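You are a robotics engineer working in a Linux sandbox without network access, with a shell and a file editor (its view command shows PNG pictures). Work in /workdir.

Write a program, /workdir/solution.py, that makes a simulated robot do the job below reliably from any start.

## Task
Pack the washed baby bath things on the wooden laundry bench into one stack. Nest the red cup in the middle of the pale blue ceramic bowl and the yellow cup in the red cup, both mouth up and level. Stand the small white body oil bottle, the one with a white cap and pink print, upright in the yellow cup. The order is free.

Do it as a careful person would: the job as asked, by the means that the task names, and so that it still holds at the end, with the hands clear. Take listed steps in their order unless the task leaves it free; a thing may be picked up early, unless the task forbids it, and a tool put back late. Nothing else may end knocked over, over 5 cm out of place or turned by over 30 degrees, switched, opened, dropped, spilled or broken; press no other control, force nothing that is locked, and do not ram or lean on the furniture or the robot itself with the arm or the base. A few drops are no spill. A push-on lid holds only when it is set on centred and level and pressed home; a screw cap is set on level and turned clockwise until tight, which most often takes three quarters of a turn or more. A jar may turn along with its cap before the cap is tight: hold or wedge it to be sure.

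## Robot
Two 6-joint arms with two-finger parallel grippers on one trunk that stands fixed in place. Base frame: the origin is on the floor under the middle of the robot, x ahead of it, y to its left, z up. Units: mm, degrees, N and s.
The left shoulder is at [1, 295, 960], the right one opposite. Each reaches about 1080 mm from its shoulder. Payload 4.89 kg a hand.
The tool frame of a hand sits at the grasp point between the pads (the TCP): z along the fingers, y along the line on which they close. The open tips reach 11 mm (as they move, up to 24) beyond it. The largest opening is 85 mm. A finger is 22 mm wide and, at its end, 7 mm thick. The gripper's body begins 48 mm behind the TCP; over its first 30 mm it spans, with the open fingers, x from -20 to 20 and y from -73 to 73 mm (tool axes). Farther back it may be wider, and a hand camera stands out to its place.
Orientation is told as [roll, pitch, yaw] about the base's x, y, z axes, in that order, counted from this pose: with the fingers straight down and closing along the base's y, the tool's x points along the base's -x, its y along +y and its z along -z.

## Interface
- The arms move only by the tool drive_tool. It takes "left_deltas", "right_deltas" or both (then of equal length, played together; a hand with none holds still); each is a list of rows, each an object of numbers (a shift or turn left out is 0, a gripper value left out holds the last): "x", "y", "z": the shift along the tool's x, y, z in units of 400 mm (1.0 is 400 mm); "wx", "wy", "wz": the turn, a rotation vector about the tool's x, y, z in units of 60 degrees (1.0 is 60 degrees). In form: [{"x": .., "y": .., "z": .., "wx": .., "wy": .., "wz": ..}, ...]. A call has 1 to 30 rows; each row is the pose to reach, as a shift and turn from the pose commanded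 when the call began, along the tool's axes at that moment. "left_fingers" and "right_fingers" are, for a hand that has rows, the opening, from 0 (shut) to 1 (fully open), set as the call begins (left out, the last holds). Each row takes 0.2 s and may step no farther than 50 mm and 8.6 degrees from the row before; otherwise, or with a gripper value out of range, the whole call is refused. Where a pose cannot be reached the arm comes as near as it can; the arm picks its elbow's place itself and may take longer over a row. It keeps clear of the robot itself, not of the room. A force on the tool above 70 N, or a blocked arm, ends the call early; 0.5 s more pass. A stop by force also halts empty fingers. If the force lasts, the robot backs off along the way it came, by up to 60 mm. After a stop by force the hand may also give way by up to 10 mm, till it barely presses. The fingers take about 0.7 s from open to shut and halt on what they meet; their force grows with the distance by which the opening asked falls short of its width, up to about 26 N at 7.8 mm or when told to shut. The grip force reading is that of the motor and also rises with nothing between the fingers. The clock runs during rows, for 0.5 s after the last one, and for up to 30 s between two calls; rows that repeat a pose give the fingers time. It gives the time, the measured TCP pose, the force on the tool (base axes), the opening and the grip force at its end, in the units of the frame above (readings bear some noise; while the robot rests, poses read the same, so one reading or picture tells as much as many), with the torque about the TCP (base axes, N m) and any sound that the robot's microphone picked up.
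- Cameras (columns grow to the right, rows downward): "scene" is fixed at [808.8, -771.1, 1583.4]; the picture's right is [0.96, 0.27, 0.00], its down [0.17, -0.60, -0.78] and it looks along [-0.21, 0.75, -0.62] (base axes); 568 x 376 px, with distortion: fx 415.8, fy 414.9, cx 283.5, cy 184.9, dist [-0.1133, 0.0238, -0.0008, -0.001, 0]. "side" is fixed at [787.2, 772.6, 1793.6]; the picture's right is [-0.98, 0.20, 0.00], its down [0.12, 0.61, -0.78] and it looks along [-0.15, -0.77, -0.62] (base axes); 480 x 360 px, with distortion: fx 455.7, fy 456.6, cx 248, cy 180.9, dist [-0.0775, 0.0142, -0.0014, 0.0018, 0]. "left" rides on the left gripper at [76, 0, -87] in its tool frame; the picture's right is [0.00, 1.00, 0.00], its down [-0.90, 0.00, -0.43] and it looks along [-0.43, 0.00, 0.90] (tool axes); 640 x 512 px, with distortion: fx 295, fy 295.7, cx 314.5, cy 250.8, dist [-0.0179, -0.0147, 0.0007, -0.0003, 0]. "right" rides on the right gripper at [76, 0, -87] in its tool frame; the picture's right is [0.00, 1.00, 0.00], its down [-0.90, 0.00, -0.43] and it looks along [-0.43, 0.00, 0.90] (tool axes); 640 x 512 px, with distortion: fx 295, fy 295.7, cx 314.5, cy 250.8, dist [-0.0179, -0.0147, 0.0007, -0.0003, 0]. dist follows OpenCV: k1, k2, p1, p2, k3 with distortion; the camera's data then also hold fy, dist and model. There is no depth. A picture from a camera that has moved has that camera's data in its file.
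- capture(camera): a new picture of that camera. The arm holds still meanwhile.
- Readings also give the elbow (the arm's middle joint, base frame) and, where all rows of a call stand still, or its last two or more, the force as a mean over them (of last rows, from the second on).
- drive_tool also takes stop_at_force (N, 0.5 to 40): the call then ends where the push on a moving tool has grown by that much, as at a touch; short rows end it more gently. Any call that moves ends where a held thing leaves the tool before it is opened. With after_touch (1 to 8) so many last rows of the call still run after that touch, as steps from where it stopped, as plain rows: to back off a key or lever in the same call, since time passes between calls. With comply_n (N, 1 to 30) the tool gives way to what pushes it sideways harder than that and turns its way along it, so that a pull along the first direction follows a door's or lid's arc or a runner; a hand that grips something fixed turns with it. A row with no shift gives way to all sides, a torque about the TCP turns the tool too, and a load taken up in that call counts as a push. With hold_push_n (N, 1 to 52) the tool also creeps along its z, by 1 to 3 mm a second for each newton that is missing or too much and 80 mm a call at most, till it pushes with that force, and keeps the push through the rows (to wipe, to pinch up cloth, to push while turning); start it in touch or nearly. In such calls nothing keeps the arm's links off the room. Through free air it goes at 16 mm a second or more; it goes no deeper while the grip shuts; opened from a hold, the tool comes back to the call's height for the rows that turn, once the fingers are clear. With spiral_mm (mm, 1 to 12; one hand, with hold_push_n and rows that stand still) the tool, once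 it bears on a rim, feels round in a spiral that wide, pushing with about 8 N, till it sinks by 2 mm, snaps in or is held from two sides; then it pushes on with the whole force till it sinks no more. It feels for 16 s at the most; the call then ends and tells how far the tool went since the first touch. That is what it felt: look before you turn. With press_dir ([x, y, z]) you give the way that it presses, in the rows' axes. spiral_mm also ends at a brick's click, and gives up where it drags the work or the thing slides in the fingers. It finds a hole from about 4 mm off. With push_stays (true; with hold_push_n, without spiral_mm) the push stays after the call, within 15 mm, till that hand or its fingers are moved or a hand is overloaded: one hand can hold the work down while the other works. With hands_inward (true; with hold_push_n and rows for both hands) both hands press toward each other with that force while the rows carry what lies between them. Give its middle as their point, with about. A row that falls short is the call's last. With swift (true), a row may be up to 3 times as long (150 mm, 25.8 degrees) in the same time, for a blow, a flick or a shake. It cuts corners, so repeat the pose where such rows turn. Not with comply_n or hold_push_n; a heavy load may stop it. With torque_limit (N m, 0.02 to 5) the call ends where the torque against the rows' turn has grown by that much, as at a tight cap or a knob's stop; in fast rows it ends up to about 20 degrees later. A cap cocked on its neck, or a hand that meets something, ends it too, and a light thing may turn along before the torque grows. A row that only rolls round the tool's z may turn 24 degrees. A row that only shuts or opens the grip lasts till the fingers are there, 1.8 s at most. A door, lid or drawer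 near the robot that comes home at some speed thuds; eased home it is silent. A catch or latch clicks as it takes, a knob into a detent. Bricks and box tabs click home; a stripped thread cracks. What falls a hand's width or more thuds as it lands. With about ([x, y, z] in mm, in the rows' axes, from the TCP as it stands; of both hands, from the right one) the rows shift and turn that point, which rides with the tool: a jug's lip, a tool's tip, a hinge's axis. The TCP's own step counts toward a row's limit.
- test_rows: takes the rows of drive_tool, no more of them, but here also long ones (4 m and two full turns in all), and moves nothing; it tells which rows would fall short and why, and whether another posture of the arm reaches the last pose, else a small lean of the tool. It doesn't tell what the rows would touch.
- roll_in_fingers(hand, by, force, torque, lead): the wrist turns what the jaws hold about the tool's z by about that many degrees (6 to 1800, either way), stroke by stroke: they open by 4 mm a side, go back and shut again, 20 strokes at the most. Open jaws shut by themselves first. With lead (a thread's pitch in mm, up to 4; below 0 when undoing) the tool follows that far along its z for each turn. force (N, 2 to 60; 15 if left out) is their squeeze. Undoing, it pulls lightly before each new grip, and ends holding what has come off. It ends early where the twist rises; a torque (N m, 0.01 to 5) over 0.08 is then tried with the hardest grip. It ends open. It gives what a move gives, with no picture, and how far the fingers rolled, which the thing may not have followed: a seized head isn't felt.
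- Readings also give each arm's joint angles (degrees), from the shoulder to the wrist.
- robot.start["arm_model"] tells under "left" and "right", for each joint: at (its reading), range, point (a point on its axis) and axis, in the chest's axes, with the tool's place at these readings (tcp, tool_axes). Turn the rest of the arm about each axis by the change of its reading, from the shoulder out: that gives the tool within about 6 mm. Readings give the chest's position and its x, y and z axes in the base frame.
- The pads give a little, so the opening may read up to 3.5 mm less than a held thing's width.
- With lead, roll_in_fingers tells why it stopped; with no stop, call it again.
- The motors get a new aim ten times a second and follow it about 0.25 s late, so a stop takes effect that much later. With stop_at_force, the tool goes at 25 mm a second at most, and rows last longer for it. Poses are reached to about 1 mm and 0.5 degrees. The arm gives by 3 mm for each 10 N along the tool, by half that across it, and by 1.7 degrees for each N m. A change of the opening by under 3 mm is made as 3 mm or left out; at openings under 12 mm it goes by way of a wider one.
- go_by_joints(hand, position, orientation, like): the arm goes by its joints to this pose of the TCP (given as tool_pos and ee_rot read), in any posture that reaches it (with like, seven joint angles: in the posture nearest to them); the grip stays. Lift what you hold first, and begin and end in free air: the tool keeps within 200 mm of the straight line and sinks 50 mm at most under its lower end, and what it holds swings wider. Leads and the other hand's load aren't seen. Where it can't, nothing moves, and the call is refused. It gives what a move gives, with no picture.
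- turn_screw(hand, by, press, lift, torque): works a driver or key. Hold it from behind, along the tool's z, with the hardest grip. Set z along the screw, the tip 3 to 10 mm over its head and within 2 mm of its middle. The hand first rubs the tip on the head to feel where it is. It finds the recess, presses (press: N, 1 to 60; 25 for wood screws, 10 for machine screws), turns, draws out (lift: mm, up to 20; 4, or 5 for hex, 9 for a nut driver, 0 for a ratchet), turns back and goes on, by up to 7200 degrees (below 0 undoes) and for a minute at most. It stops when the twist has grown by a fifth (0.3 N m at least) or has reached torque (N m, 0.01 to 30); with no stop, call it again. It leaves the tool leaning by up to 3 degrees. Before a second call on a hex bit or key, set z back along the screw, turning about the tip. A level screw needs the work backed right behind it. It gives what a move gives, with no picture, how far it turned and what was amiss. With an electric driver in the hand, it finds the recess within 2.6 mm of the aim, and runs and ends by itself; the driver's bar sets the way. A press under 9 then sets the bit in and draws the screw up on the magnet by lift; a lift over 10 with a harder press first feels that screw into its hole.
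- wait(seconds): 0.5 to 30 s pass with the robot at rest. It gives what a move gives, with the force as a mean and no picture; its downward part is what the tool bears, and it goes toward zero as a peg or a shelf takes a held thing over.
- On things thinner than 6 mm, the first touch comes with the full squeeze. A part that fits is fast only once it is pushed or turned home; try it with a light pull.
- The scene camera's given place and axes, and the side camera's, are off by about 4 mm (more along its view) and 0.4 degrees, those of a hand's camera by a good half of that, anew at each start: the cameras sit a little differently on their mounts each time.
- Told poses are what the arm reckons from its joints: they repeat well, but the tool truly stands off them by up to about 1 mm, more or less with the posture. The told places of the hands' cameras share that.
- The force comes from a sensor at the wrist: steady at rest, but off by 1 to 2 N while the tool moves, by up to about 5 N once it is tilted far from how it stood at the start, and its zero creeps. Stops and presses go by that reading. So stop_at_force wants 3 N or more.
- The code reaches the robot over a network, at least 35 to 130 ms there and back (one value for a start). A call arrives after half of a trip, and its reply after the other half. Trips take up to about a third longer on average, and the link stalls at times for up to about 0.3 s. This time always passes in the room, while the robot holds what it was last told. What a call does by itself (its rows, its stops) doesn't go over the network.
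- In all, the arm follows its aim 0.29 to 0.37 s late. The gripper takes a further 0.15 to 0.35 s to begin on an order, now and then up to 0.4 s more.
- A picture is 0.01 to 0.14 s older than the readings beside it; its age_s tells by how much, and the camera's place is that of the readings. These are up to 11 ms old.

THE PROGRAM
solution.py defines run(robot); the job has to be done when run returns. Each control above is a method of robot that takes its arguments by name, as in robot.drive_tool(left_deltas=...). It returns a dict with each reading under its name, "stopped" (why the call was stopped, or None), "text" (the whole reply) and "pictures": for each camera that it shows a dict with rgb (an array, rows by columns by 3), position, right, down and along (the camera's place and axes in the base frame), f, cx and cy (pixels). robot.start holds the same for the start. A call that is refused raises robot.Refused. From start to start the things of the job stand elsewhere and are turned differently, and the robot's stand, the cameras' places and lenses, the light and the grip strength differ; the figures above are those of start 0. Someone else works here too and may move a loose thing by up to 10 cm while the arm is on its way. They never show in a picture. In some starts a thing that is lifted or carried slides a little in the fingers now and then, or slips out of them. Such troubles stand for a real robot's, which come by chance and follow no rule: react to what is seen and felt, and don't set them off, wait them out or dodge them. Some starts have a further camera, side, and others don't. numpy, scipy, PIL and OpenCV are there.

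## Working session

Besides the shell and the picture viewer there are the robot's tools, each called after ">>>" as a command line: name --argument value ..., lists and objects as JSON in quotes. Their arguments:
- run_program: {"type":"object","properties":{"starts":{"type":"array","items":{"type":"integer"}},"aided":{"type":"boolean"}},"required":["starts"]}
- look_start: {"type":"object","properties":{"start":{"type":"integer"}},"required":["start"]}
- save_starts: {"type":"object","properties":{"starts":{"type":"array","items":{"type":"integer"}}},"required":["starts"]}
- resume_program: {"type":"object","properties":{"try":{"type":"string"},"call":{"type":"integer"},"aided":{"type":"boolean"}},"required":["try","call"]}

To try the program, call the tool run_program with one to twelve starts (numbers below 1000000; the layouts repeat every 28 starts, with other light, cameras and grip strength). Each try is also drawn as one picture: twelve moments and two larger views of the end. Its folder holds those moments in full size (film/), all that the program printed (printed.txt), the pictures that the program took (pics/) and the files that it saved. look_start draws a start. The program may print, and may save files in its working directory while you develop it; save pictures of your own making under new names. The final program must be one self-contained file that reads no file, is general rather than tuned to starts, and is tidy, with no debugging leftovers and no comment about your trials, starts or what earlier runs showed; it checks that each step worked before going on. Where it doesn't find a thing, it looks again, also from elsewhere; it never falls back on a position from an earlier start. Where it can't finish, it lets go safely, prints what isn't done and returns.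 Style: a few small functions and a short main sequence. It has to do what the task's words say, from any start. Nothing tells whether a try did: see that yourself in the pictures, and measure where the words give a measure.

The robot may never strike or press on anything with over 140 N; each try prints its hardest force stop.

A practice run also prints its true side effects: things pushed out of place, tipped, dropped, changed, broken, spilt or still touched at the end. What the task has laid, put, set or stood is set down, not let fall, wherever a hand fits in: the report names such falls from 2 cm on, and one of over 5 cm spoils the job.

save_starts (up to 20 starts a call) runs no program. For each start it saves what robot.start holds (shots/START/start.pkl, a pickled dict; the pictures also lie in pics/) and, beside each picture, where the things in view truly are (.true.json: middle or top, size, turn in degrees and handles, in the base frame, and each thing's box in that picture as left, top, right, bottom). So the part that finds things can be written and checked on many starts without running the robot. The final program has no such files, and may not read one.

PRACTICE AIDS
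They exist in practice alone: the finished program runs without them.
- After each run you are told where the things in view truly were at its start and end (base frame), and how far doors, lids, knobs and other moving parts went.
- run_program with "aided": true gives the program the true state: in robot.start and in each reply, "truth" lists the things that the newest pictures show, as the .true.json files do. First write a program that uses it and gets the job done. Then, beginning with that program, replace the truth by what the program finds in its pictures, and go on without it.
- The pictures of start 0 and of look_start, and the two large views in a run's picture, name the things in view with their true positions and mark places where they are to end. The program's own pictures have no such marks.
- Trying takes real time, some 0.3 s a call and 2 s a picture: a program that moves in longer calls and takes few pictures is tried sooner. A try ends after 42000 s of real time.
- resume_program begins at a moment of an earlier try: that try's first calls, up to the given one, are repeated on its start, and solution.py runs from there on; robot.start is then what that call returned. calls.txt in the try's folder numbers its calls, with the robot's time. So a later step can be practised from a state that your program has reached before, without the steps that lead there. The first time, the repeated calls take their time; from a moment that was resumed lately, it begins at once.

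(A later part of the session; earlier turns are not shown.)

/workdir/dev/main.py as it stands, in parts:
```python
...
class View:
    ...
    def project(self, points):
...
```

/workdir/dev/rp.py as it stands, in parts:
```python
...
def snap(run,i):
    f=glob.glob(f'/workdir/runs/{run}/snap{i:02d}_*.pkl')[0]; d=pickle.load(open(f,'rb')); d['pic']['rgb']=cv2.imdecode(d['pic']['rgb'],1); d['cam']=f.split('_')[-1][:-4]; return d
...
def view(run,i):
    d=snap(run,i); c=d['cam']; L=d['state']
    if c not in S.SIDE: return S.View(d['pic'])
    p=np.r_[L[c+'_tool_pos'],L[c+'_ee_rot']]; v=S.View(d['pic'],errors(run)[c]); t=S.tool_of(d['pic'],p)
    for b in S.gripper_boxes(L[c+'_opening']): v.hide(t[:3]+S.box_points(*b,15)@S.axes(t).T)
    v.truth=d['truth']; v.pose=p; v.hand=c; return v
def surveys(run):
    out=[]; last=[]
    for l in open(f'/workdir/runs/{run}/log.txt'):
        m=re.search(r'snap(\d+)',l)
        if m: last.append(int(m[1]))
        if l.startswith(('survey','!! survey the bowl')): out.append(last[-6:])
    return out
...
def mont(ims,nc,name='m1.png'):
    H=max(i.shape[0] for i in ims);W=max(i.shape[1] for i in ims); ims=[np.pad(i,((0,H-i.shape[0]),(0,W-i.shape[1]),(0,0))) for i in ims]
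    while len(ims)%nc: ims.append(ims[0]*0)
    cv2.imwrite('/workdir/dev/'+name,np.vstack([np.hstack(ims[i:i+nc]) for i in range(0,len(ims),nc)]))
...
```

>>> run_program --starts '[130,131,132,133,134,135,136,137,138,139]' --aided true

```text
start 130: the program ran to its end; ended at 197 s after 88 calls; force stops 0; side effects: none; picture: runs/013_start130/film.png
truly, at the start (base frame, mm): stacking cup middle [913.0, 160.0, 923.0], turned 0.0 degrees; rinse bowl middle [736.0, 109.0, 930.0], turned 25.0 degrees; stacking cup middle [715.0, -230.0, 923.0], turned 164.0 degrees; travel bottle middle [878.0, 13.0, 952.0], turned 37.0 degrees; yellow cup top [715.0, -230.0, 904.0], turned 164.0 degrees
truly, at the end (base frame, mm): stacking cup middle [735.0, 107.0, 927.0], turned 62.0 degrees; rinse bowl middle [736.0, 109.0, 930.0], turned 25.0 degrees; stacking cup middle [734.0, 107.0, 931.0], turned -165.0 degrees; travel bottle middle [736.0, 108.0, 964.0], turned 41.0 degrees; yellow cup top [734.0, 107.0, 912.0], turned -165.0 degrees
truly, parts that move: battery tester button slides from 0 (shut) to 3 (open) mm: -0 at the start, -0 to -0 on the way, -0 at the end; tester slot spring slides from 0 (shut) to 4 (open) mm: -0 at the start, -0 to -0 on the way, -0 at the end; polishing brush turns from 0 (shut) to 360 (open) degrees: -0 at the start, -0 to -0 on the way, -0 at the end; battery charger switch slides from 0 (shut) to 12 (open) mm: 0 at the start, 0 to 0 on the way, 0 at the end; detector test button slides from 0 (shut) to 3 (open) mm: -0 at the start, -0 to -0 on the way, -0 at the end; detector battery lid turns from 0 (shut) to 105 (open) degrees: -0 at the start, -0 to -0 on the way, -0 at the end; charger left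 slot spring slides from 0 (shut) to 4 (open) mm: -0 at the start, -0 to -0 on the way, -0 at the end; charger right slot spring slides from 0 (shut) to 4 (open) mm: -0 at the start, -0 to -0 on the way, -0 at the end
Looking again: the red cup slipped out of the fingers.
The stack is complete.

start 131: the program ran to its end; ended at 430 s after 189 calls; force stops 0; side effects: red cup tipped; picture: runs/013_start131/film.png
truly, at the start (base frame, mm): stacking cup middle [863.0, 110.0, 923.0], turned 0.0 degrees; rinse bowl middle [737.0, -11.0, 930.0], turned -71.0 degrees; stacking cup middle [678.0, -313.0, 923.0], turned 59.0 degrees; travel bottle middle [952.0, 38.0, 952.0], turned 31.0 degrees; yellow cup top [678.0, -313.0, 904.0], turned 59.0 degrees; leather shoe middle [744.0, 322.0, 949.0], turned 2.0 degrees; rechargeable battery middle [810.0, -310.0, 911.0], turned -90.0 degrees; rechargeable battery middle [810.0, -365.0, 911.0], turned -90.0 degrees; battery tray middle [810.0, -310.0, 906.0], turned -90.0 degrees; alkaline battery middle [810.0, -255.0, 911.0], turned -90.0 degrees; leather shoe middle [851.0, 312.0, 949.0], turned 2.0 degrees; battery tester button middle [836.0, -132.0, 921.0], slid to -0.0 (shut 0.0, open 3.0)
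truly, at the end (base frame, mm): stacking cup middle [734.0, -13.0, 937.0], turned -43.0 degrees; rinse bowl middle [737.0, -11.0, 930.0], turned -71.0 degrees; stacking cup middle [678.0, -313.0, 923.0], turned 59.0 degrees; travel bottle middle [952.0, 38.0, 952.0], turned 31.0 degrees; yellow cup top [678.0, -313.0, 904.0], turned 59.0 degrees; leather shoe middle [744.0, 322.0, 949.0], turned 2.0 degrees
truly, parts that move: battery tester button slides from 0 (shut) to 3 (open) mm: -0 at the start, -0 to -0 on the way, -0 at the end; polishing brush turns from 0 (shut) to 360 (open) degrees: -0 at the start, -0 to -0 on the way, -0 at the end; battery charger switch slides from 0 (shut) to 12 (open) mm: 0 at the start, 0 to 0 on the way, 0 at the end; charger left slot spring slides from 0 (shut) to 4 (open) mm: -0 at the start, -0 to -0 on the way, -0 at the end; shoe polisher switch slides from 0 (shut) to 12 (open) mm: 0 at the start, 0 to 0 on the way, 0 at the end; tester slot spring slides from 0 (shut) to 4 (open) mm: -0 at the start, -0 to -0 on the way, -0 at the end; detector test button slides from 0 (shut) to 3 (open) mm: -0 at the start, -0 to -0 on the way, -0 at the end; detector battery lid turns from 0 (shut) to 105 (open) degrees: -0 at the start, -0 to -0 on the way, -0 at the end
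Looking again: the red cup slipped out of the fingers.
Looking again: there is no room to take the red cup.
Looking again: there is no room to take the red cup.
Looking again: there is no room to take the red cup.
Looking again: there is no room to take the red cup.
Looking again: there is no room to take the red cup.
Looking again: there is no room to take the red cup.
Looking again: there is no room to take the red cup.
Looking again: there is no room to take the red cup.
Looking again: there is no room to take the red cup.
Looking again: the red cup is not where it was.
Looking again: there is no room to take the red cup.
Not done, or not seen to be in place: red cup, yellow cup, bottle

start 132: the program ran to its end; ended at 245 s after 107 calls; force stops 0; side effects: none; picture: runs/013_start132/film.png
truly, at the start (base frame, mm): stacking cup middle [913.0, 110.0, 923.0], turned 0.0 degrees; rinse bowl middle [764.0, 2.0, 930.0], turned 50.0 degrees; stacking cup middle [707.0, -251.0, 923.0], turned -1.0 degrees; travel bottle middle [916.0, -34.0, 952.0], turned -74.0 degrees; yellow cup top [707.0, -251.0, 904.0], turned -1.0 degrees; alkaline battery middle [860.0, -255.0, 911.0], turned -90.0 degrees; rechargeable battery middle [860.0, -310.0, 911.0], turned -90.0 degrees; battery tray middle [860.0, -310.0, 906.0], turned -90.0 degrees
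truly, at the end (base frame, mm): stacking cup middle [763.0, 2.0, 927.0], turned -74.0 degrees; rinse bowl middle [763.0, 2.0, 930.0], turned 50.0 degrees; stacking cup middle [763.0, 2.0, 931.0], turned 33.0 degrees; travel bottle middle [763.0, 3.0, 964.0], turned -79.0 degrees; yellow cup top [763.0, 2.0, 912.0], turned 33.0 degrees
truly, parts that move: battery tester button slides from 0 (shut) to 3 (open) mm: -0 at the start, -0 to -0 on the way, -0 at the end; polishing brush turns from 0 (shut) to 360 (open) degrees: -0 at the start, -0 to -0 on the way, -0 at the end; tester slot spring slides from 0 (shut) to 4 (open) mm: -0 at the start, -0 to -0 on the way, -0 at the end; detector test button slides from 0 (shut) to 3 (open) mm: -0 at the start, -0 to -0 on the way, -0 at the end; detector battery lid turns from 0 (shut) to 105 (open) degrees: -0 at the start, -0 to -0 on the way, -0 at the end; battery charger switch slides from 0 (shut) to 12 (open) mm: 0 at the start, 0 to 0 on the way, 0 at the end; shoe polisher switch slides from 0 (shut) to 12 (open) mm: 0 at the start, 0 to 0 on the way, 0 at the end; charger left slot spring slides from 0 (shut) to 4 (open) mm: -0 at the start, -0 to -0 on the way, -0 at the end
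Looking again: the yellow cup is not where it was.
Looking again: the yellow cup slipped out of the fingers.
The stack is complete.

start 133: the program ran to its end; ended at 472 s after 199 calls; force stops 0; side effects: yellow cup tipped; picture: runs/013_start133/film.png
truly, at the start (base frame, mm): stacking cup middle [883.0, 6.0, 923.0], turned 56.0 degrees; rinse bowl middle [703.0, -85.0, 930.0], turned 169.0 degrees; stacking cup middle [701.0, -253.0, 923.0], turned -12.0 degrees; travel bottle middle [794.0, 102.0, 952.0], turned 171.0 degrees; yellow cup top [701.0, -253.0, 904.0], turned -12.0 degrees
truly, at the end (base frame, mm): stacking cup middle [704.0, -81.0, 927.0], turned 45.0 degrees; rinse bowl middle [704.0, -84.0, 930.0], turned 169.0 degrees; stacking cup middle [703.0, -84.0, 963.0], turned -6.0 degrees; travel bottle middle [794.0, 102.0, 952.0], turned 171.0 degrees; yellow cup top [696.0, -98.0, 953.0], turned -6.0 degrees; leather shoe middle [744.0, 322.0, 949.0], turned 2.0 degrees
truly, parts that move: polishing brush turns from 0 (shut) to 360 (open) degrees: -0 at the start, -0 to -0 on the way, -0 at the end; battery tester button slides from 0 (shut) to 3 (open) mm: -0 at the start, -0 to -0 on the way, -0 at the end; battery charger switch slides from 0 (shut) to 12 (open) mm: 0 at the start, 0 to 0 on the way, 0 at the end; shoe polisher switch slides from 0 (shut) to 12 (open) mm: 0 at the start, 0 to 0 on the way, 0 at the end; tester slot spring slides from 0 (shut) to 4 (open) mm: -0 at the start, -0 to -0 on the way, -0 at the end; detector test button slides from 0 (shut) to 3 (open) mm: -0 at the start, -0 to -0 on the way, -0 at the end; detector battery lid turns from 0 (shut) to 105 (open) degrees: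 -0 at the start, -0 to -0 on the way, -0 at the end; charger left slot spring slides from 0 (shut) to 4 (open) mm: -0 at the start, -0 to -0 on the way, -0 at the end
Looking again: the yellow cup slipped out of the fingers.
Looking again: the red cup is not to be seen.
Looking again: the red cup is not to be seen.
Looking again: the red cup is not to be seen.
Looking again: the red cup is not to be seen.
Looking again: the red cup is not to be seen.
Looking again: the red cup is not to be seen.
Looking again: the red cup is not to be seen.
Looking again: the red cup is not to be seen.
Looking again: the red cup is not to be seen.
Looking again: the red cup is not to be seen.
Looking again: the red cup is not to be seen.
Not done, or not seen to be in place: red cup, yellow cup, bottle

start 134: the program ran to its end; ended at 515 s after 212 calls; force stops 0; side effects: body oil tipped; body oil was dropped, not set down; picture: runs/013_start134/film.png
truly, at the start (base frame, mm): stacking cup middle [871.0, 39.0, 923.0], turned 96.0 degrees; rinse bowl middle [708.0, 32.0, 930.0], turned -40.0 degrees; stacking cup middle [663.0, -275.0, 923.0], turned -58.0 degrees; travel bottle middle [674.0, -120.0, 952.0], turned -25.0 degrees; yellow cup top [663.0, -275.0, 904.0], turned -58.0 degrees; leather shoe middle [744.0, 322.0, 949.0], turned 2.0 degrees; travel bottle cap middle [674.0, -120.0, 999.0], turned -25.0 degrees; leather shoe middle [851.0, 312.0, 949.0], turned 2.0 degrees
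truly, at the end (base frame, mm): stacking cup middle [705.0, 32.0, 927.0], turned 103.0 degrees; rinse bowl middle [708.0, 32.0, 930.0], turned -40.0 degrees; stacking cup middle [705.0, 32.0, 931.0], turned -35.0 degrees; travel bottle middle [727.0, 23.0, 969.0], turned -49.0 degrees; yellow cup top [705.0, 32.0, 912.0], turned -35.0 degrees; leather shoe middle [744.0, 322.0, 949.0], turned 2.0 degrees
truly, parts that move: polishing brush turns from 0 (shut) to 360 (open) degrees: -0 at the start, -0 to -0 on the way, -0 at the end; battery tester button slides from 0 (shut) to 3 (open) mm: -0 at the start, -0 to -0 on the way, -0 at the end; tester slot spring slides from 0 (shut) to 4 (open) mm: -0 at the start, -0 to -0 on the way, -0 at the end; battery charger switch slides from 0 (shut) to 12 (open) mm: 0 at the start, 0 to 0 on the way, 0 at the end; shoe polisher switch slides from 0 (shut) to 12 (open) mm: 0 at the start, 0 to 0 on the way, 0 at the end; charger left slot spring slides from 0 (shut) to 4 (open) mm: -0 at the start, -0 to -0 on the way, -0 at the end; detector test button slides from 0 (shut) to 3 (open) mm: -0 at the start, -0 to -0 on the way, -0 at the end; detector battery lid turns from 0 (shut) to 105 (open) degrees: -0 at the start, -0 to -0 on the way, -0 at the end
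Looking again: the bottle slipped out of the fingers.
Looking again: the red cup is not to be seen.
Looking again: the red cup is not to be seen.
Looking again: the red cup is not to be seen.
Looking again: the red cup is not to be seen.
Looking again: the red cup is not to be seen.
Looking again: the red cup is not to be seen.
Looking again: the red cup is not to be seen.
Looking again: the red cup is not to be seen.
Looking again: the red cup is not to be seen.
Looking again: the red cup is not to be seen.
Looking again: the red cup is not to be seen.
Not done, or not seen to be in place: red cup, yellow cup, bottle

start 135: the program ran to its end; ended at 256 s after 123 calls; force stops 0; side effects: none; picture: runs/013_start135/film.png
truly, at the start (base frame, mm): stacking cup middle [886.0, -78.0, 923.0], turned 104.0 degrees; rinse bowl middle [690.0, -141.0, 930.0], turned -139.0 degrees; stacking cup middle [709.0, -361.0, 923.0], turned 17.0 degrees; travel bottle middle [886.0, -298.0, 952.0], turned 66.0 degrees; yellow cup top [709.0, -361.0, 904.0], turned 17.0 degrees; leather shoe middle [744.0, 272.0, 949.0], turned 2.0 degrees
truly, at the end (base frame, mm): stacking cup middle [691.0, -139.0, 927.0], turned 119.0 degrees; rinse bowl middle [690.0, -141.0, 930.0], turned -139.0 degrees; stacking cup middle [691.0, -139.0, 931.0], turned 46.0 degrees; travel bottle middle [688.0, -139.0, 964.0], turned -30.0 degrees; yellow cup top [691.0, -139.0, 912.0], turned 46.0 degrees
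truly, parts that move: polishing brush turns from 0 (shut) to 360 (open) degrees: -0 at the start, -0 to -0 on the way, -0 at the end; shoe polisher switch slides from 0 (shut) to 12 (open) mm: 0 at the start, 0 to 0 on the way, 0 at the end; battery charger switch slides from 0 (shut) to 12 (open) mm: 0 at the start, 0 to 0 on the way, 0 at the end; tester slot spring slides from 0 (shut) to 4 (open) mm: -0 at the start, -0 to -0 on the way, -0 at the end; battery tester button slides from 0 (shut) to 3 (open) mm: -0 at the start, -0 to -0 on the way, -0 at the end; detector test button slides from 0 (shut) to 3 (open) mm: -0 at the start, -0 to -0 on the way, -0 at the end; detector battery lid turns from 0 (shut) to 105 (open) degrees: -0 at the start, -0 to -0 on the way, -0 at the end; charger left slot spring slides from 0 (shut) to 4 (open) mm: -0 at the start, -0 to -0 on the way, -0 at the end
Looking again: the bottle slipped out of the fingers.
Looking again: the left hand did not get where it was sent.
Looking again: the bottle is not to be seen.
The stack is complete.

start 136: the program ran to its end; ended at 226 s after 103 calls; force stops 0; side effects: none; picture: runs/013_start136/film.png
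truly, at the start (base frame, mm): stacking cup middle [863.0, 160.0, 923.0], turned 0.0 degrees; rinse bowl middle [716.0, 47.0, 930.0], turned 48.0 degrees; stacking cup middle [669.0, -188.0, 923.0], turned -42.0 degrees; travel bottle middle [999.0, 114.0, 952.0], turned -145.0 degrees; yellow cup top [669.0, -188.0, 904.0], turned -42.0 degrees; leather shoe middle [744.0, 372.0, 949.0], turned 2.0 degrees
truly, at the end (base frame, mm): stacking cup middle [716.0, 44.0, 927.0], turned -75.0 degrees; rinse bowl middle [716.0, 46.0, 930.0], turned 47.0 degrees; stacking cup middle [716.0, 44.0, 931.0], turned -57.0 degrees; travel bottle middle [716.0, 44.0, 964.0], turned -140.0 degrees; yellow cup top [716.0, 44.0, 912.0], turned -57.0 degrees; leather shoe middle [744.0, 372.0, 949.0], turned 2.0 degrees
truly, parts that move: battery tester button slides from 0 (shut) to 3 (open) mm: -0 at the start, -0 to -0 on the way, -0 at the end; tester slot spring slides from 0 (shut) to 4 (open) mm: -0 at the start, -0 to -0 on the way, -0 at the end; battery charger switch slides from 0 (shut) to 12 (open) mm: 0 at the start, 0 to 0 on the way, 0 at the end; polishing brush turns from 0 (shut) to 360 (open) degrees: -0 at the start, -0 to -0 on the way, -0 at the end; charger left slot spring slides from 0 (shut) to 4 (open) mm: -0 at the start, -0 to -0 on the way, -0 at the end; detector test button slides from 0 (shut) to 3 (open) mm: -0 at the start, -0 to -0 on the way, -0 at the end; detector battery lid turns from 0 (shut) to 105 (open) degrees: -0 at the start, -0 to -0 on the way, -0 at the end; charger right slot spring slides from 0 (shut) to 4 (open) mm: -0 at the start, -0 to -0 on the way, -0 at the end
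Looking again: the yellow cup slipped out of the fingers.
The stack is complete.

start 137: the program ran to its end; ended at 277 s after 120 calls; force stops 0; side effects: none; picture: runs/013_start137/film.png
truly, at the start (base frame, mm): stacking cup middle [724.0, 159.0, 923.0], turned -48.0 degrees; rinse bowl middle [738.0, 31.0, 930.0], turned 176.0 degrees; stacking cup middle [704.0, -174.0, 923.0], turned -178.0 degrees; travel bottle middle [991.0, -97.0, 952.0], turned 100.0 degrees; yellow cup top [704.0, -174.0, 904.0], turned -178.0 degrees
truly, at the end (base frame, mm): stacking cup middle [739.0, 29.0, 927.0], turned -71.0 degrees; rinse bowl middle [737.0, 30.0, 930.0], turned 176.0 degrees; stacking cup middle [739.0, 28.0, 931.0], turned -150.0 degrees; travel bottle middle [737.0, 29.0, 964.0], turned 111.0 degrees; yellow cup top [739.0, 28.0, 912.0], turned -150.0 degrees; leather shoe middle [744.0, 372.0, 949.0], turned 2.0 degrees
truly, parts that move: battery tester button slides from 0 (shut) to 3 (open) mm: -0 at the start, -0 to -0 on the way, -0 at the end; tester slot spring slides from 0 (shut) to 4 (open) mm: -0 at the start, -0 to -0 on the way, -0 at the end; battery charger switch slides from 0 (shut) to 12 (open) mm: 0 at the start, 0 to 0 on the way, 0 at the end; polishing brush turns from 0 (shut) to 360 (open) degrees: -0 at the start, -0 to -0 on the way, -0 at the end; charger left slot spring slides from 0 (shut) to 4 (open) mm: -0 at the start, -0 to -0 on the way, -0 at the end; detector test button slides from 0 (shut) to 3 (open) mm: -0 at the start, -0 to -0 on the way, -0 at the end; detector battery lid turns from 0 (shut) to 105 (open) degrees: -0 at the start, -0 to -0 on the way, -0 at the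 end; shoe polisher switch slides from 0 (shut) to 12 (open) mm: 0 at the start, 0 to 0 on the way, 0 at the end
Looking again: the red cup slipped out of the fingers.
Looking again: the yellow cup is not where it was.
The stack is complete.

start 138: the program ran to its end; ended at 461 s after 216 calls; force stops 0; side effects: body oil tipped; picture: runs/013_start138/film.png
truly, at the start (base frame, mm): stacking cup middle [863.0, 110.0, 923.0], turned 0.0 degrees; rinse bowl middle [692.0, 49.0, 930.0], turned -145.0 degrees; stacking cup middle [664.0, -147.0, 923.0], turned -151.0 degrees; travel bottle middle [913.0, -37.0, 952.0], turned 65.0 degrees; yellow cup top [664.0, -147.0, 904.0], turned -151.0 degrees; alkaline battery middle [810.0, -255.0, 911.0], turned -90.0 degrees; tester slot spring middle [826.0, -180.0, 926.0], slid to -0.0 (shut 0.0, open 4.0); rechargeable battery middle [810.0, -310.0, 911.0], turned -90.0 degrees; battery tray middle [810.0, -310.0, 906.0], turned -90.0 degrees; battery tester button middle [836.0, -132.0, 921.0], slid to -0.0 (shut 0.0, open 3.0); rechargeable battery middle [810.0, -365.0, 911.0], turned -90.0 degrees
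truly, at the end (base frame, mm): stacking cup middle [689.0, 46.0, 927.0], turned 85.0 degrees; rinse bowl middle [692.0, 48.0, 930.0], turned -146.0 degrees; stacking cup middle [689.0, 46.0, 931.0], turned -131.0 degrees; travel bottle middle [823.0, -67.0, 915.0], turned 85.0 degrees; yellow cup top [689.0, 46.0, 912.0], turned -131.0 degrees; leather shoe middle [744.0, 322.0, 949.0], turned 2.0 degrees
truly, parts that move: tester slot spring slides from 0 (shut) to 4 (open) mm: -0 at the start, -0 to -0 on the way, -0 at the end; battery tester button slides from 0 (shut) to 3 (open) mm: -0 at the start, -0 to -0 on the way, -0 at the end; polishing brush turns from 0 (shut) to 360 (open) degrees: -0 at the start, -0 to -0 on the way, -0 at the end; battery charger switch slides from 0 (shut) to 12 (open) mm: 0 at the start, 0 to 0 on the way, 0 at the end; charger left slot spring slides from 0 (shut) to 4 (open) mm: -0 at the start, -0 to -0 on the way, -0 at the end; shoe polisher switch slides from 0 (shut) to 12 (open) mm: 0 at the start, 0 to 0 on the way, 0 at the end; detector test button slides from 0 (shut) to 3 (open) mm: -0 at the start, -0 to -0 on the way, -0 at the end; detector battery lid turns from 0 (shut) to 105 (open) degrees: -0 at the start, -0 to -0 on the way, -0 at the end
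Looking again: the red cup is not where it was.
Looking again: the bottle slipped out of the fingers.
Looking again: there is no room to take the bottle.
Looking again: there is no room to take the bottle.
Looking again: there is no room to take the bottle.
Looking again: the bottle is not to be seen.
Looking again: there is no room to take the bottle.
Looking again: there is no room to take the bottle.
Looking again: there is no room to take the bottle.
Looking again: the bottle is not to be seen.
Looking again: there is no room to take the bottle.
Looking again: there is no room to take the bottle.
Not done, or not seen to be in place: bottle

start 139: the program ran to its end; ended at 625 s after 244 calls; force stops 0; side effects: red cup tipped; picture: runs/013_start139/film.png
truly, at the start (base frame, mm): stacking cup middle [863.0, 60.0, 923.0], turned 0.0 degrees; rinse bowl middle [711.0, -23.0, 930.0], turned 10.0 degrees; stacking cup middle [713.0, -410.0, 923.0], turned 62.0 degrees; travel bottle middle [942.0, -243.0, 952.0], turned -91.0 degrees; yellow cup top [713.0, -410.0, 904.0], turned 62.0 degrees; leather shoe middle [744.0, 272.0, 949.0], turned 2.0 degrees; alkaline battery middle [810.0, -305.0, 911.0], turned -90.0 degrees; rechargeable battery middle [810.0, -360.0, 911.0], turned -90.0 degrees; battery tray middle [810.0, -360.0, 906.0], turned -90.0 degrees
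truly, at the end (base frame, mm): stacking cup middle [706.0, -25.0, 936.0], turned -66.0 degrees; rinse bowl middle [709.0, -22.0, 930.0], turned 10.0 degrees; stacking cup middle [713.0, -410.0, 923.0], turned 62.0 degrees; travel bottle middle [942.0, -243.0, 952.0], turned -91.0 degrees; yellow cup top [713.0, -410.0, 904.0], turned 62.0 degrees
truly, parts that move: polishing brush turns from 0 (shut) to 360 (open) degrees: -0 at the start, -0 to -0 on the way, -0 at the end; shoe polisher switch slides from 0 (shut) to 12 (open) mm: 0 at the start, 0 to 0 on the way, 0 at the end; tester slot spring slides from 0 (shut) to 4 (open) mm: -0 at the start, -0 to -0 on the way, -0 at the end; battery tester button slides from 0 (shut) to 3 (open) mm: -0 at the start, -0 to -0 on the way, -0 at the end; detector test button slides from 0 (shut) to 3 (open) mm: -0 at the start, -0 to -0 on the way, -0 at the end; detector battery lid turns from 0 (shut) to 105 (open) degrees: -0 at the start, -0 to -0 on the way, -0 at the end; battery charger switch slides from 0 (shut) to 12 (open) mm: 0 at the start, 0 to 0 on the way, 0 at the end; charger left slot spring slides from 0 (shut) to 4 (open) mm: -0 at the start, -0 to -0 on the way, -0 at the end
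Looking again: the red cup slipped out of the fingers.
Looking again: the red cup is not where it was.
Looking again: the red cup is not where it was.
Looking again: the left hand did not get where it was sent.
Looking again: the left hand did not get where it was sent.
Looking again: the red cup is not where it was.
Looking again: the left hand did not get where it was sent.
Looking again: the left hand did not get where it was sent.
Looking again: the red cup is not where it was.
Looking again: the red cup is not where it was.
Looking again: the left hand did not get where it was sent.
Looking again: the red cup is not where it was.
Not done, or not seen to be in place: red cup, yellow cup, bottle
```

```bash
cd /workdir/runs; for s in 131 133 134 135 138 139; do d=013_start$s; echo "== $d"; grep -A400 'DROP' $d/log.txt | grep -E '^(survey|plan_transfer|!!|lower|real|sight|          \*)|force' | cut -c1-260 | head -22; done; cd ../dev; python - <<'E'
from rp import *
ims=[]
for s in (131,133,134,135,138,139):
    r=f'013_start{s}'; ids=surveys(r)[-2 if s==135 else -1]
    d=snap(r,ids[1]); v=view(r,ids[1]); c=v.project(np.array(d['truth']['bottle' if s in(138,135) else 'bowl']['centre'],float)).astype(int)
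    im=np.pad(d['pic']['rgb'][...,::-1],((100,100),(100,100),(0,0)))[c[1]:c[1]+200,c[0]:c[0]+200]; ims.append(cv2.resize(im,None,fx=2,fy=2))
mont(ims,3)
E
```

```text
== 013_start131
!! DROP red cup 40
          * red cup [734.0, -13.0, 937.0, 84]
survey (['bowl'], ['bowl@[735.0, -11.0, 930.0] tilt 0 sc 0.95 err [-1.6, -0.4, 0.5]', 'red cup@[733.0, -11.0, 935.0] tilt 84 sc 0.48 err [-0.7, 2.0, -2.1]', 'yellow cup@[677.0, -315.0, 922.0] tilt 0 sc 0.88 err [-0.5, -1.9, -0.5]', 'bottle@[950.0, 39.0, 955.0]
!! plan_transfer there is no room to take the red cup
survey (['bowl'], ['bowl@[736.0, -11.0, 930.0] tilt 0 sc 0.93 err [-1.5, -0.4, 0.5]', 'red cup@[733.0, -13.0, 933.0] tilt 81 sc 0.61 err [-1.0, -0.1, -3.9]', 'yellow cup@[677.0, -316.0, 922.0] tilt 0 sc 0.92 err [-0.6, -2.7, -0.5]', 'bottle@[951.0, 38.0, 955.0
!! plan_transfer there is no room to take the red cup
survey (['bowl'], ['bowl@[736.0, -11.0, 930.0] tilt 0 sc 0.95 err [-1.1, -0.2, 0.5]', 'red cup@[733.0, -11.0, 935.0] tilt 85 sc 0.58 err [-1.0, 1.6, -1.9]', 'yellow cup@[677.0, -315.0, 922.0] tilt 0 sc 0.89 err [-0.6, -2.5, -0.5]', 'bottle@[951.0, 38.0, 955.0]
!! plan_transfer there is no room to take the red cup
survey (['bowl'], ['bowl@[736.0, -12.0, 930.0] tilt 0 sc 0.95 err [-1.4, -0.6, 0.5]', 'red cup@[733.0, -11.0, 933.0] tilt 81 sc 0.59 err [-0.9, 1.6, -3.9]', 'yellow cup@[677.0, -316.0, 922.0] tilt 0 sc 0.87 err [-0.7, -2.6, -0.5]', 'bottle@[950.0, 39.0, 955.0]
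!! plan_transfer there is no room to take the red cup
survey (['bowl'], ['bowl@[736.0, -11.0, 930.0] tilt 0 sc 0.95 err [-1.4, -0.4, 0.5]', 'red cup@[733.0, -11.0, 935.0] tilt 83 sc 0.46 err [-0.6, 1.9, -2.1]', 'yellow cup@[678.0, -315.0, 922.0] tilt 0 sc 0.88 err [-0.4, -1.8, -0.5]', 'bottle@[950.0, 39.0, 955.0]
!! plan_transfer there is no room to take the red cup
survey (['bowl'], ['bowl@[736.0, -11.0, 930.0] tilt 0 sc 0.93 err [-1.4, -0.3, 0.5]', 'red cup@[733.0, -13.0, 933.0] tilt 81 sc 0.62 err [-0.9, 0.1, -3.9]', 'yellow cup@[677.0, -316.0, 922.0] tilt 0 sc 0.93 err [-0.5, -2.8, -0.5]', 'bottle@[951.0, 39.0, 955.0]
!! plan_transfer there is no room to take the red cup
survey (['bowl'], ['bowl@[736.0, -11.0, 930.0] tilt 0 sc 0.96 err [-1.0, -0.0, 0.5]', 'red cup@[733.0, -11.0, 936.0] tilt 85 sc 0.57 err [-1.1, 1.6, -1.4]', 'yellow cup@[677.0, -315.0, 922.0] tilt 0 sc 0.90 err [-0.6, -2.1, -0.5]', 'bottle@[950.0, 39.0, 955.0]
!! plan_transfer there is no room to take the red cup
survey (['bowl'], ['bowl@[736.0, -11.0, 930.0] tilt 0 sc 0.95 err [-1.5, -0.4, 0.5]', 'red cup@[733.0, -11.0, 933.0] tilt 81 sc 0.60 err [-1.0, 1.7, -3.9]', 'yellow cup@[677.0, -316.0, 922.0] tilt 0 sc 0.88 err [-0.6, -2.5, -0.5]', 'bottle@[950.0, 39.0, 955.0]
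!! plan_transfer there is no room to take the red cup
survey (['bowl'], ['bowl@[735.0, -11.0, 930.0] tilt 0 sc 0.95 err [-1.6, -0.5, 0.5]', 'red cup@[733.0, -11.0, 935.0] tilt 83 sc 0.47 err [-0.8, 1.9, -1.9]', 'yellow cup@[677.0, -315.0, 922.0] tilt 0 sc 0.87 err [-0.6, -1.9, -0.5]', 'bottle@[950.0, 39.0, 955.0]
!! plan_transfer there is no room to take the red cup
survey (['bowl'], ['bowl@[736.0, -11.0, 930.0] tilt 0 sc 0.94 err [-1.4, -0.1, 0.5]', 'red cup@[733.0, -13.0, 935.0] tilt 81 sc 0.59 err [-1.4, 0.2, -2.0]', 'yellow cup@[677.0, -315.0, 922.0] tilt 0 sc 0.91 err [-0.6, -2.5, -0.5]', 'bottle@[951.0, 38.0, 955.0]
plan_transfer ('red cup', 'right', 111.6, [716.0, -31.0, 941.0, -0.0, -46.0, 47.0], array([ 692.5, -112.5,  900. ]), 'room', -5.0)
== 013_start133
!! DROP yellow cup 40
          * red cup [704.0, -81.0, 927.0, 0]
          * yellow cup [703.0, -84.0, 963.0, 57]
survey (['bowl'], ['bowl@[703.0, -83.0, 930.0] tilt 0 sc 0.95 err [-1.3, 0.7, 0.5]', 'yellow cup@[702.0, -83.0, 963.0] tilt 58 sc 0.76 err [-0.9, 1.4, -0.1]', 'bottle@[794.0, 103.0, 955.0] tilt 0 sc 0.62 err [-0.0, 1.4, 0.5]'])
survey (['bowl'], ['bowl@[703.0, -83.0, 930.0] tilt 0 sc 0.93 err [-1.2, 0.9, 0.5]', 'yellow cup@[702.0, -83.0, 962.0] tilt 55 sc 0.74 err [-0.5, 0.8, -1.5]', 'bottle@[794.0, 102.0, 955.0] tilt 0 sc 0.70 err [-0.1, 0.3, 0.5]'])
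survey (['bowl'], ['bowl@[703.0, -83.0, 930.0] tilt 0 sc 0.95 err [-0.9, 0.8, 0.5]', 'yellow cup@[702.0, -83.0, 962.0] tilt 58 sc 0.75 err [-0.7, 0.8, -0.6]', 'bottle@[794.0, 103.0, 955.0] tilt 0 sc 0.70 err [-0.2, 0.7, 0.5]'])
survey (['bowl'], ['bowl@[703.0, -84.0, 930.0] tilt 0 sc 0.94 err [-1.4, 0.5, 0.5]', 'yellow cup@[702.0, -83.0, 963.0] tilt 53 sc 0.73 err [-1.0, 1.2, -0.3]', 'bottle@[794.0, 103.0, 955.0] tilt 0 sc 0.68 err [-0.2, 0.8, 0.5]'])
survey (['bowl'], ['bowl@[703.0, -84.0, 930.0] tilt 0 sc 0.94 err [-1.3, 0.4, 0.5]', 'yellow cup@[702.0, -83.0, 963.0] tilt 58 sc 0.77 err [-0.9, 1.0, -0.1]', 'bottle@[794.0, 103.0, 955.0] tilt 0 sc 0.62 err [-0.0, 1.1, 0.5]'])
survey (['bowl'], ['bowl@[703.0, -83.0, 930.0] tilt 0 sc 0.93 err [-1.2, 0.8, 0.5]', 'yellow cup@[702.0, -83.0, 962.0] tilt 55 sc 0.74 err [-0.8, 0.9, -1.1]', 'bottle@[794.0, 102.0, 955.0] tilt 0 sc 0.70 err [-0.3, 0.2, 0.5]'])
survey (['bowl'], ['bowl@[703.0, -83.0, 930.0] tilt 0 sc 0.95 err [-1.0, 0.7, 0.5]', 'yellow cup@[702.0, -83.0, 962.0] tilt 58 sc 0.75 err [-0.7, 0.8, -0.8]', 'bottle@[794.0, 103.0, 955.0] tilt 0 sc 0.69 err [-0.5, 0.6, 0.5]'])
survey (['bowl'], ['bowl@[703.0, -83.0, 930.0] tilt 0 sc 0.94 err [-1.3, 0.6, 0.5]', 'yellow cup@[702.0, -83.0, 963.0] tilt 53 sc 0.73 err [-0.9, 1.2, -0.5]', 'bottle@[794.0, 103.0, 955.0] tilt 0 sc 0.70 err [-0.0, 0.9, 0.5]'])
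survey (['bowl'], ['bowl@[703.0, -83.0, 930.0] tilt 0 sc 0.94 err [-1.4, 0.7, 0.5]', 'yellow cup@[702.0, -83.0, 963.0] tilt 58 sc 0.76 err [-0.9, 1.4, -0.2]', 'bottle@[794.0, 104.0, 955.0] tilt 0 sc 0.62 err [-0.1, 1.5, 0.5]'])
survey (['bowl'], ['bowl@[703.0, -83.0, 930.0] tilt 0 sc 0.93 err [-1.2, 0.8, 0.5]', 'yellow cup@[702.0, -83.0, 962.0] tilt 55 sc 0.73 err [-0.7, 0.7, -1.3]', 'bottle@[794.0, 102.0, 955.0] tilt 0 sc 0.71 err [-0.2, 0.2, 0.5]'])
survey (['bowl'], ['bowl@[703.0, -83.0, 930.0] tilt 0 sc 0.96 err [-1.0, 0.7, 0.5]', 'yellow cup@[702.0, -83.0, 962.0] tilt 59 sc 0.76 err [-0.7, 0.7, -0.9]', 'bottle@[794.0, 103.0, 955.0] tilt 0 sc 0.70 err [-0.4, 0.6, 0.5]'])
real 940 MB 320
== 013_start134
!! DROP bottle 20
          * red cup [705.0, 32.0, 927.0, 0]
          * yellow cup [705.0, 32.0, 931.0, 0]
          * bottle [727.0, 23.0, 969.0, 89]
survey (['bowl'], ['bowl@[708.0, 31.0, 930.0] tilt 0 sc 0.84 err [-0.1, -0.9, 0.5]', 'bottle@[729.0, 24.0, 968.0] tilt 89 sc 0.76 err [0.5, -0.6, -1.3]'])
survey (['bowl'], ['bowl@[708.0, 31.0, 930.0] tilt 0 sc 0.84 err [0.0, -0.7, 0.5]', 'bottle@[730.0, 24.0, 968.0] tilt 89 sc 0.80 err [0.8, -0.9, -1.1]'])
survey (['bowl'], ['bowl@[708.0, 31.0, 930.0] tilt 0 sc 0.85 err [0.3, -0.6, 0.5]', 'bottle@[607.0, 392.0, 955.0] tilt 0 sc 0.79 err [-120.4, 368.6, -16.5]'])
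survey (['bowl'], ['bowl@[708.0, 31.0, 930.0] tilt 0 sc 0.86 err [-0.1, -1.2, 0.5]', 'bottle@[729.0, 24.0, 968.0] tilt 89 sc 0.79 err [0.5, -1.1, -1.3]'])
survey (['bowl'], ['bowl@[708.0, 31.0, 930.0] tilt 0 sc 0.85 err [-0.0, -1.0, 0.5]', 'bottle@[729.0, 24.0, 968.0] tilt 89 sc 0.77 err [0.4, -0.7, -1.1]'])
survey (['bowl'], ['bowl@[708.0, 31.0, 930.0] tilt 0 sc 0.86 err [-0.0, -0.8, 0.5]', 'bottle@[730.0, 24.0, 968.0] tilt 89 sc 0.80 err [0.7, -1.0, -1.1]'])
survey (['bowl'], ['bowl@[708.0, 31.0, 930.0] tilt 0 sc 0.85 err [0.3, -0.7, 0.5]', 'bottle@[729.0, 24.0, 968.0] tilt 89 sc 0.79 err [0.6, -0.7, -0.7]'])
survey (['bowl'], ['bowl@[708.0, 31.0, 930.0] tilt 0 sc 0.85 err [0.3, -1.1, 0.5]', 'bottle@[730.0, 24.0, 968.0] tilt 89 sc 0.79 err [0.8, -0.9, -1.3]'])
survey (['bowl'], ['bowl@[708.0, 31.0, 930.0] tilt 0 sc 0.86 err [0.1, -1.0, 0.5]', 'bottle@[730.0, 24.0, 968.0] tilt 89 sc 0.76 err [0.7, -0.7, -1.5]'])
survey (['bowl'], ['bowl@[708.0, 31.0, 930.0] tilt 0 sc 0.85 err [-0.1, -1.0, 0.5]', 'bottle@[729.0, 24.0, 968.0] tilt 87 sc 0.80 err [0.6, -1.0, -1.1]'])
survey (['bowl'], ['bowl@[708.0, 31.0, 930.0] tilt 0 sc 0.83 err [0.3, -0.5, 0.5]', 'bottle@[607.0, 391.0, 955.0] tilt 0 sc 0.76 err [-119.6, 368.1, -16.5]'])
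real 913 MB 319
== 013_start135
!! DROP bottle 40
          * bottle [722.0, -166.0, 1005.0, 16]
          * bottle [720.0, -161.0, 1006.0, 11]
          * bottle [734.0, -260.0, 914.0, 91]
!! survey the left hand did not get where it was sent
survey (['bowl', 'red cup', 'yellow cup'], ['bowl@[688.0, -143.0, 930.0] tilt 0 sc 0.92 err [-1.9, -1.8, 0.5]', 'red cup@[688.0, -139.0, 926.0] tilt 0 sc 0.43 err [-2.7, -0.4, -0.5]', 'yellow cup@[689.0, -141.0, 930.0] tilt 0 sc 0.82 err [-1.6, -2.4, -0.5]'])
survey (['bowl', 'red cup', 'yellow cup'], ['bowl@[688.0, -143.0, 930.0] tilt 0 sc 0.94 err [-1.6, -2.0, 0.5]', 'red cup@[689.0, -140.0, 926.0] tilt 0 sc 0.53 err [-1.7, -1.0, -0.5]', 'yellow cup@[690.0, -141.0, 930.0] tilt 0 sc 0.86 err [-1.4, -1.7, -0.5]', '
plan_transfer ('bottle', 'right', 38.0, [751.0, -261.0, 923.0, -0.0, 25.0, 1.0], None, 'room', 5.5)
sight bottle@[735.0, -261.0, 916.0] tilt 90 sc 0.90 err [-1.2, -0.8, 2.0]
sight bottle@[735.0, -260.0, 916.0] tilt 90 sc 0.91 err [-1.2, -0.4, 2.0]
          * bottle [734.0, -260.0, 990.0, 91]
          * bottle [694.0, -138.0, 1043.0, 1]
          * bottle [689.0, -139.0, 1043.0, 1]
   104 t223 right [677.0, -143.2, 981.5] [0.4, -65.4, 14.4] Fz -0.2 open 28.9 25.1 stopped in row 21 (right hand): the force on the tool changed by as much as was asked; the commanded pose now  
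          * bottle [688.0, -139.0, 965.0, 1]
lower (np.float64(-0.7474029647590896), [677.3, -142.8, 982.2, -0.0, -65.5, 15.0])
survey (['bowl', 'red cup', 'yellow cup', 'bottle'], ['bowl@[688.0, -144.0, 930.0] tilt 0 sc 0.92 err [-1.9, -2.6, 0.5]', 'red cup@[688.0, -141.0, 926.0] tilt 0 sc 0.46 err [-2.6, -1.6, -0.5]', 'yellow cup@[689.0, -141.0, 930.0] tilt 0 sc 0.50 err [-1.9, -2.0,
real 434 MB 325
== 013_start138
!! DROP bottle 62
          * bottle [752.0, 14.0, 1013.0, 4]
          * bottle [823.0, -65.0, 915.0, 91]
          * bottle [823.0, -67.0, 915.0, 92]
survey (['bowl', 'red cup', 'yellow cup'], ['bowl@[691.0, 47.0, 930.0] tilt 0 sc 0.96 err [-0.9, -1.1, 0.5]', 'red cup@[688.0, 46.0, 926.0] tilt 0 sc 0.54 err [-0.6, 0.0, -0.5]', 'yellow cup@[689.0, 46.0, 930.0] tilt 0 sc 0.91 err [0.2, -0.4, -0.5]', 'bottle@[
!! plan_transfer there is no room to take the bottle
survey (['bowl', 'red cup', 'yellow cup'], ['bowl@[691.0, 47.0, 930.0] tilt 0 sc 0.97 err [-0.5, -1.3, 0.5]', 'red cup@[689.0, 45.0, 926.0] tilt 0 sc 0.75 err [0.4, -1.2, -0.5]', 'yellow cup@[689.0, 45.0, 930.0] tilt 0 sc 0.91 err [0.5, -1.1, -0.5]', 'bottle@[
!! plan_transfer there is no room to take the bottle
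survey (['bowl', 'red cup', 'yellow cup'], ['bowl@[691.0, 47.0, 930.0] tilt 0 sc 0.96 err [-0.8, -1.3, 0.5]', 'red cup@[689.0, 45.0, 926.0] tilt 0 sc 0.60 err [-0.3, -0.7, -0.5]', 'yellow cup@[689.0, 45.0, 930.0] tilt 0 sc 0.91 err [0.2, -0.5, -0.5]', 'bottle@
!! plan_transfer there is no room to take the bottle
survey (['bowl', 'red cup', 'yellow cup'], ['bowl@[691.0, 47.0, 930.0] tilt 0 sc 0.95 err [-0.8, -1.5, 0.5]', 'red cup@[689.0, 45.0, 926.0] tilt 0 sc 0.64 err [-0.2, -1.2, -0.5]', 'yellow cup@[689.0, 45.0, 930.0] tilt 0 sc 0.90 err [0.3, -0.8, -0.5]'])
survey (['bowl', 'red cup', 'yellow cup'], ['bowl@[691.0, 47.0, 930.0] tilt 0 sc 0.96 err [-0.8, -1.2, 0.5]', 'red cup@[689.0, 46.0, 926.0] tilt 0 sc 0.55 err [-0.5, 0.0, -0.5]', 'yellow cup@[689.0, 45.0, 930.0] tilt 0 sc 0.92 err [0.3, -0.6, -0.5]', 'bottle@[
!! plan_transfer there is no room to take the bottle
survey (['bowl', 'red cup', 'yellow cup'], ['bowl@[692.0, 47.0, 930.0] tilt 0 sc 0.97 err [-0.4, -1.2, 0.5]', 'red cup@[689.0, 45.0, 926.0] tilt 0 sc 0.75 err [0.4, -1.0, -0.5]', 'yellow cup@[690.0, 45.0, 930.0] tilt 0 sc 0.92 err [0.6, -1.0, -0.5]', 'bottle@[
!! plan_transfer there is no room to take the bottle
survey (['bowl', 'red cup', 'yellow cup'], ['bowl@[691.0, 47.0, 930.0] tilt 0 sc 0.97 err [-1.0, -1.2, 0.5]', 'red cup@[689.0, 45.0, 926.0] tilt 0 sc 0.58 err [-0.4, -0.8, -0.5]', 'yellow cup@[689.0, 46.0, 930.0] tilt 0 sc 0.91 err [0.2, -0.5, -0.5]', 'bottle@
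!! plan_transfer there is no room to take the bottle
survey (['bowl', 'red cup', 'yellow cup'], ['bowl@[691.0, 47.0, 930.0] tilt 0 sc 0.96 err [-1.1, -1.5, 0.5]', 'red cup@[689.0, 45.0, 926.0] tilt 0 sc 0.66 err [-0.4, -1.2, -0.5]', 'yellow cup@[689.0, 45.0, 930.0] tilt 0 sc 0.89 err [0.0, -0.8, -0.5]'])
survey (['bowl', 'red cup', 'yellow cup'], ['bowl@[691.0, 47.0, 930.0] tilt 0 sc 0.95 err [-0.9, -1.2, 0.5]', 'red cup@[688.0, 46.0, 926.0] tilt 0 sc 0.54 err [-0.6, -0.1, -0.5]', 'yellow cup@[689.0, 46.0, 930.0] tilt 0 sc 0.91 err [0.3, -0.5, -0.5]', 'bottle@
!! plan_transfer there is no room to take the bottle
survey (['bowl', 'red cup', 'yellow cup'], ['bowl@[691.0, 47.0, 930.0] tilt 0 sc 0.98 err [-0.6, -1.2, 0.5]', 'red cup@[689.0, 45.0, 926.0] tilt 0 sc 0.74 err [0.3, -1.1, -0.5]', 'yellow cup@[689.0, 45.0, 930.0] tilt 0 sc 0.92 err [0.4, -1.0, -0.5]', 'bottle@[
!! plan_transfer there is no room to take the bottle
== 013_start139
!! DROP red cup 28
          * red cup [708.0, -26.0, 936.0, 83]
survey (['bowl'], ['bowl@[709.0, -24.0, 930.0] tilt 0 sc 0.95 err [-2.3, -0.9, 0.5]', 'red cup@[706.0, -28.0, 940.0] tilt 82 sc 0.49 err [-2.9, -1.5, 4.3]', 'yellow cup@[712.0, -409.0, 922.0] tilt 0 sc 0.88 err [-1.1, 0.7, -0.5]', 'bottle@[937.0, -243.0, 955.0
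plan_transfer ('red cup', 'right', 107.6, [683.0, -35.0, 946.0, -0.0, -37.0, 17.0], array([ 657.5, -122.5,  900. ]), 'room', -4.0)
!! sight the red cup is not where it was
!! pick the red cup is not where it was
survey (['bowl'], ['bowl@[708.0, -24.0, 930.0] tilt 0 sc 0.94 err [-2.6, -0.7, 0.5]', 'red cup@[706.0, -27.0, 940.0] tilt 81 sc 0.57 err [-3.2, -0.6, 3.8]', 'yellow cup@[712.0, -409.0, 922.0] tilt 0 sc 0.90 err [-1.5, 0.7, -0.5]', 'bottle@[938.0, -243.0, 955.0
plan_transfer ('red cup', 'left', 65.3, [682.0, -34.0, 945.0, -0.0, -61.0, 18.0], None, 'room', -4.2)
!! sight the red cup is not where it was
!! pick the red cup is not where it was
survey (['bowl'], ['bowl@[709.0, -23.0, 930.0] tilt 0 sc 0.96 err [-2.0, -0.5, 0.5]', 'red cup@[706.0, -27.0, 940.0] tilt 82 sc 0.57 err [-2.7, -0.6, 4.2]', 'yellow cup@[712.0, -409.0, 922.0] tilt 0 sc 0.92 err [-1.1, 0.9, -0.5]', 'bottle@[938.0, -243.0, 955.0
plan_transfer ('red cup', 'left', 74.1, [685.0, -33.0, 943.0, 11.0, 60.0, -143.0], None, 'room', -4.9)
sight red cup@[706.0, -28.0, 940.0] tilt 82 sc 0.49 err [-2.9, -1.6, 4.2]
   86 t212 left [685.0, -33.7, 978.1] [11.5, 60.6, -142.5] Fz 2.0 open 85.2 0.0 stopped in row 2 (left hand): the force on the tool changed by as much as was asked; the commanded pose now li 
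          * bowl [709.0, -22.0, 931.0, 1]
          * red cup [705.0, -24.0, 937.0, 84]
!! pick the left hand did not get where it was sent
survey (['bowl'], ['bowl@[707.0, -23.0, 930.0] tilt 0 sc 0.95 err [-1.8, -0.6, 0.5]', 'red cup@[704.0, -25.0, 941.0] tilt 83 sc 0.52 err [-2.3, -0.2, 4.5]', 'yellow cup@[712.0, -409.0, 922.0] tilt 0 sc 0.91 err [-1.3, 0.9, -0.5]', 'bottle@[937.0, -243.0, 955.0
plan_transfer ('red cup', 'left', 89.3, [683.0, -31.0, 943.0, 12.0, 61.0, -144.0], None, 'room', -4.9)
sight red cup@[703.0, -26.0, 941.0] tilt 83 sc 0.45 err [-3.4, -0.9, 4.5]
   107 t268 left [681.4, -31.8, 979.0] [11.8, 61.7, -144.1] Fz 2.7 open 85.2 0.1 stopped in row 2 (left hand): the force on the tool changed by as much as was asked; the commanded pose now li 
!! pick the left hand did not get where it was sent
```

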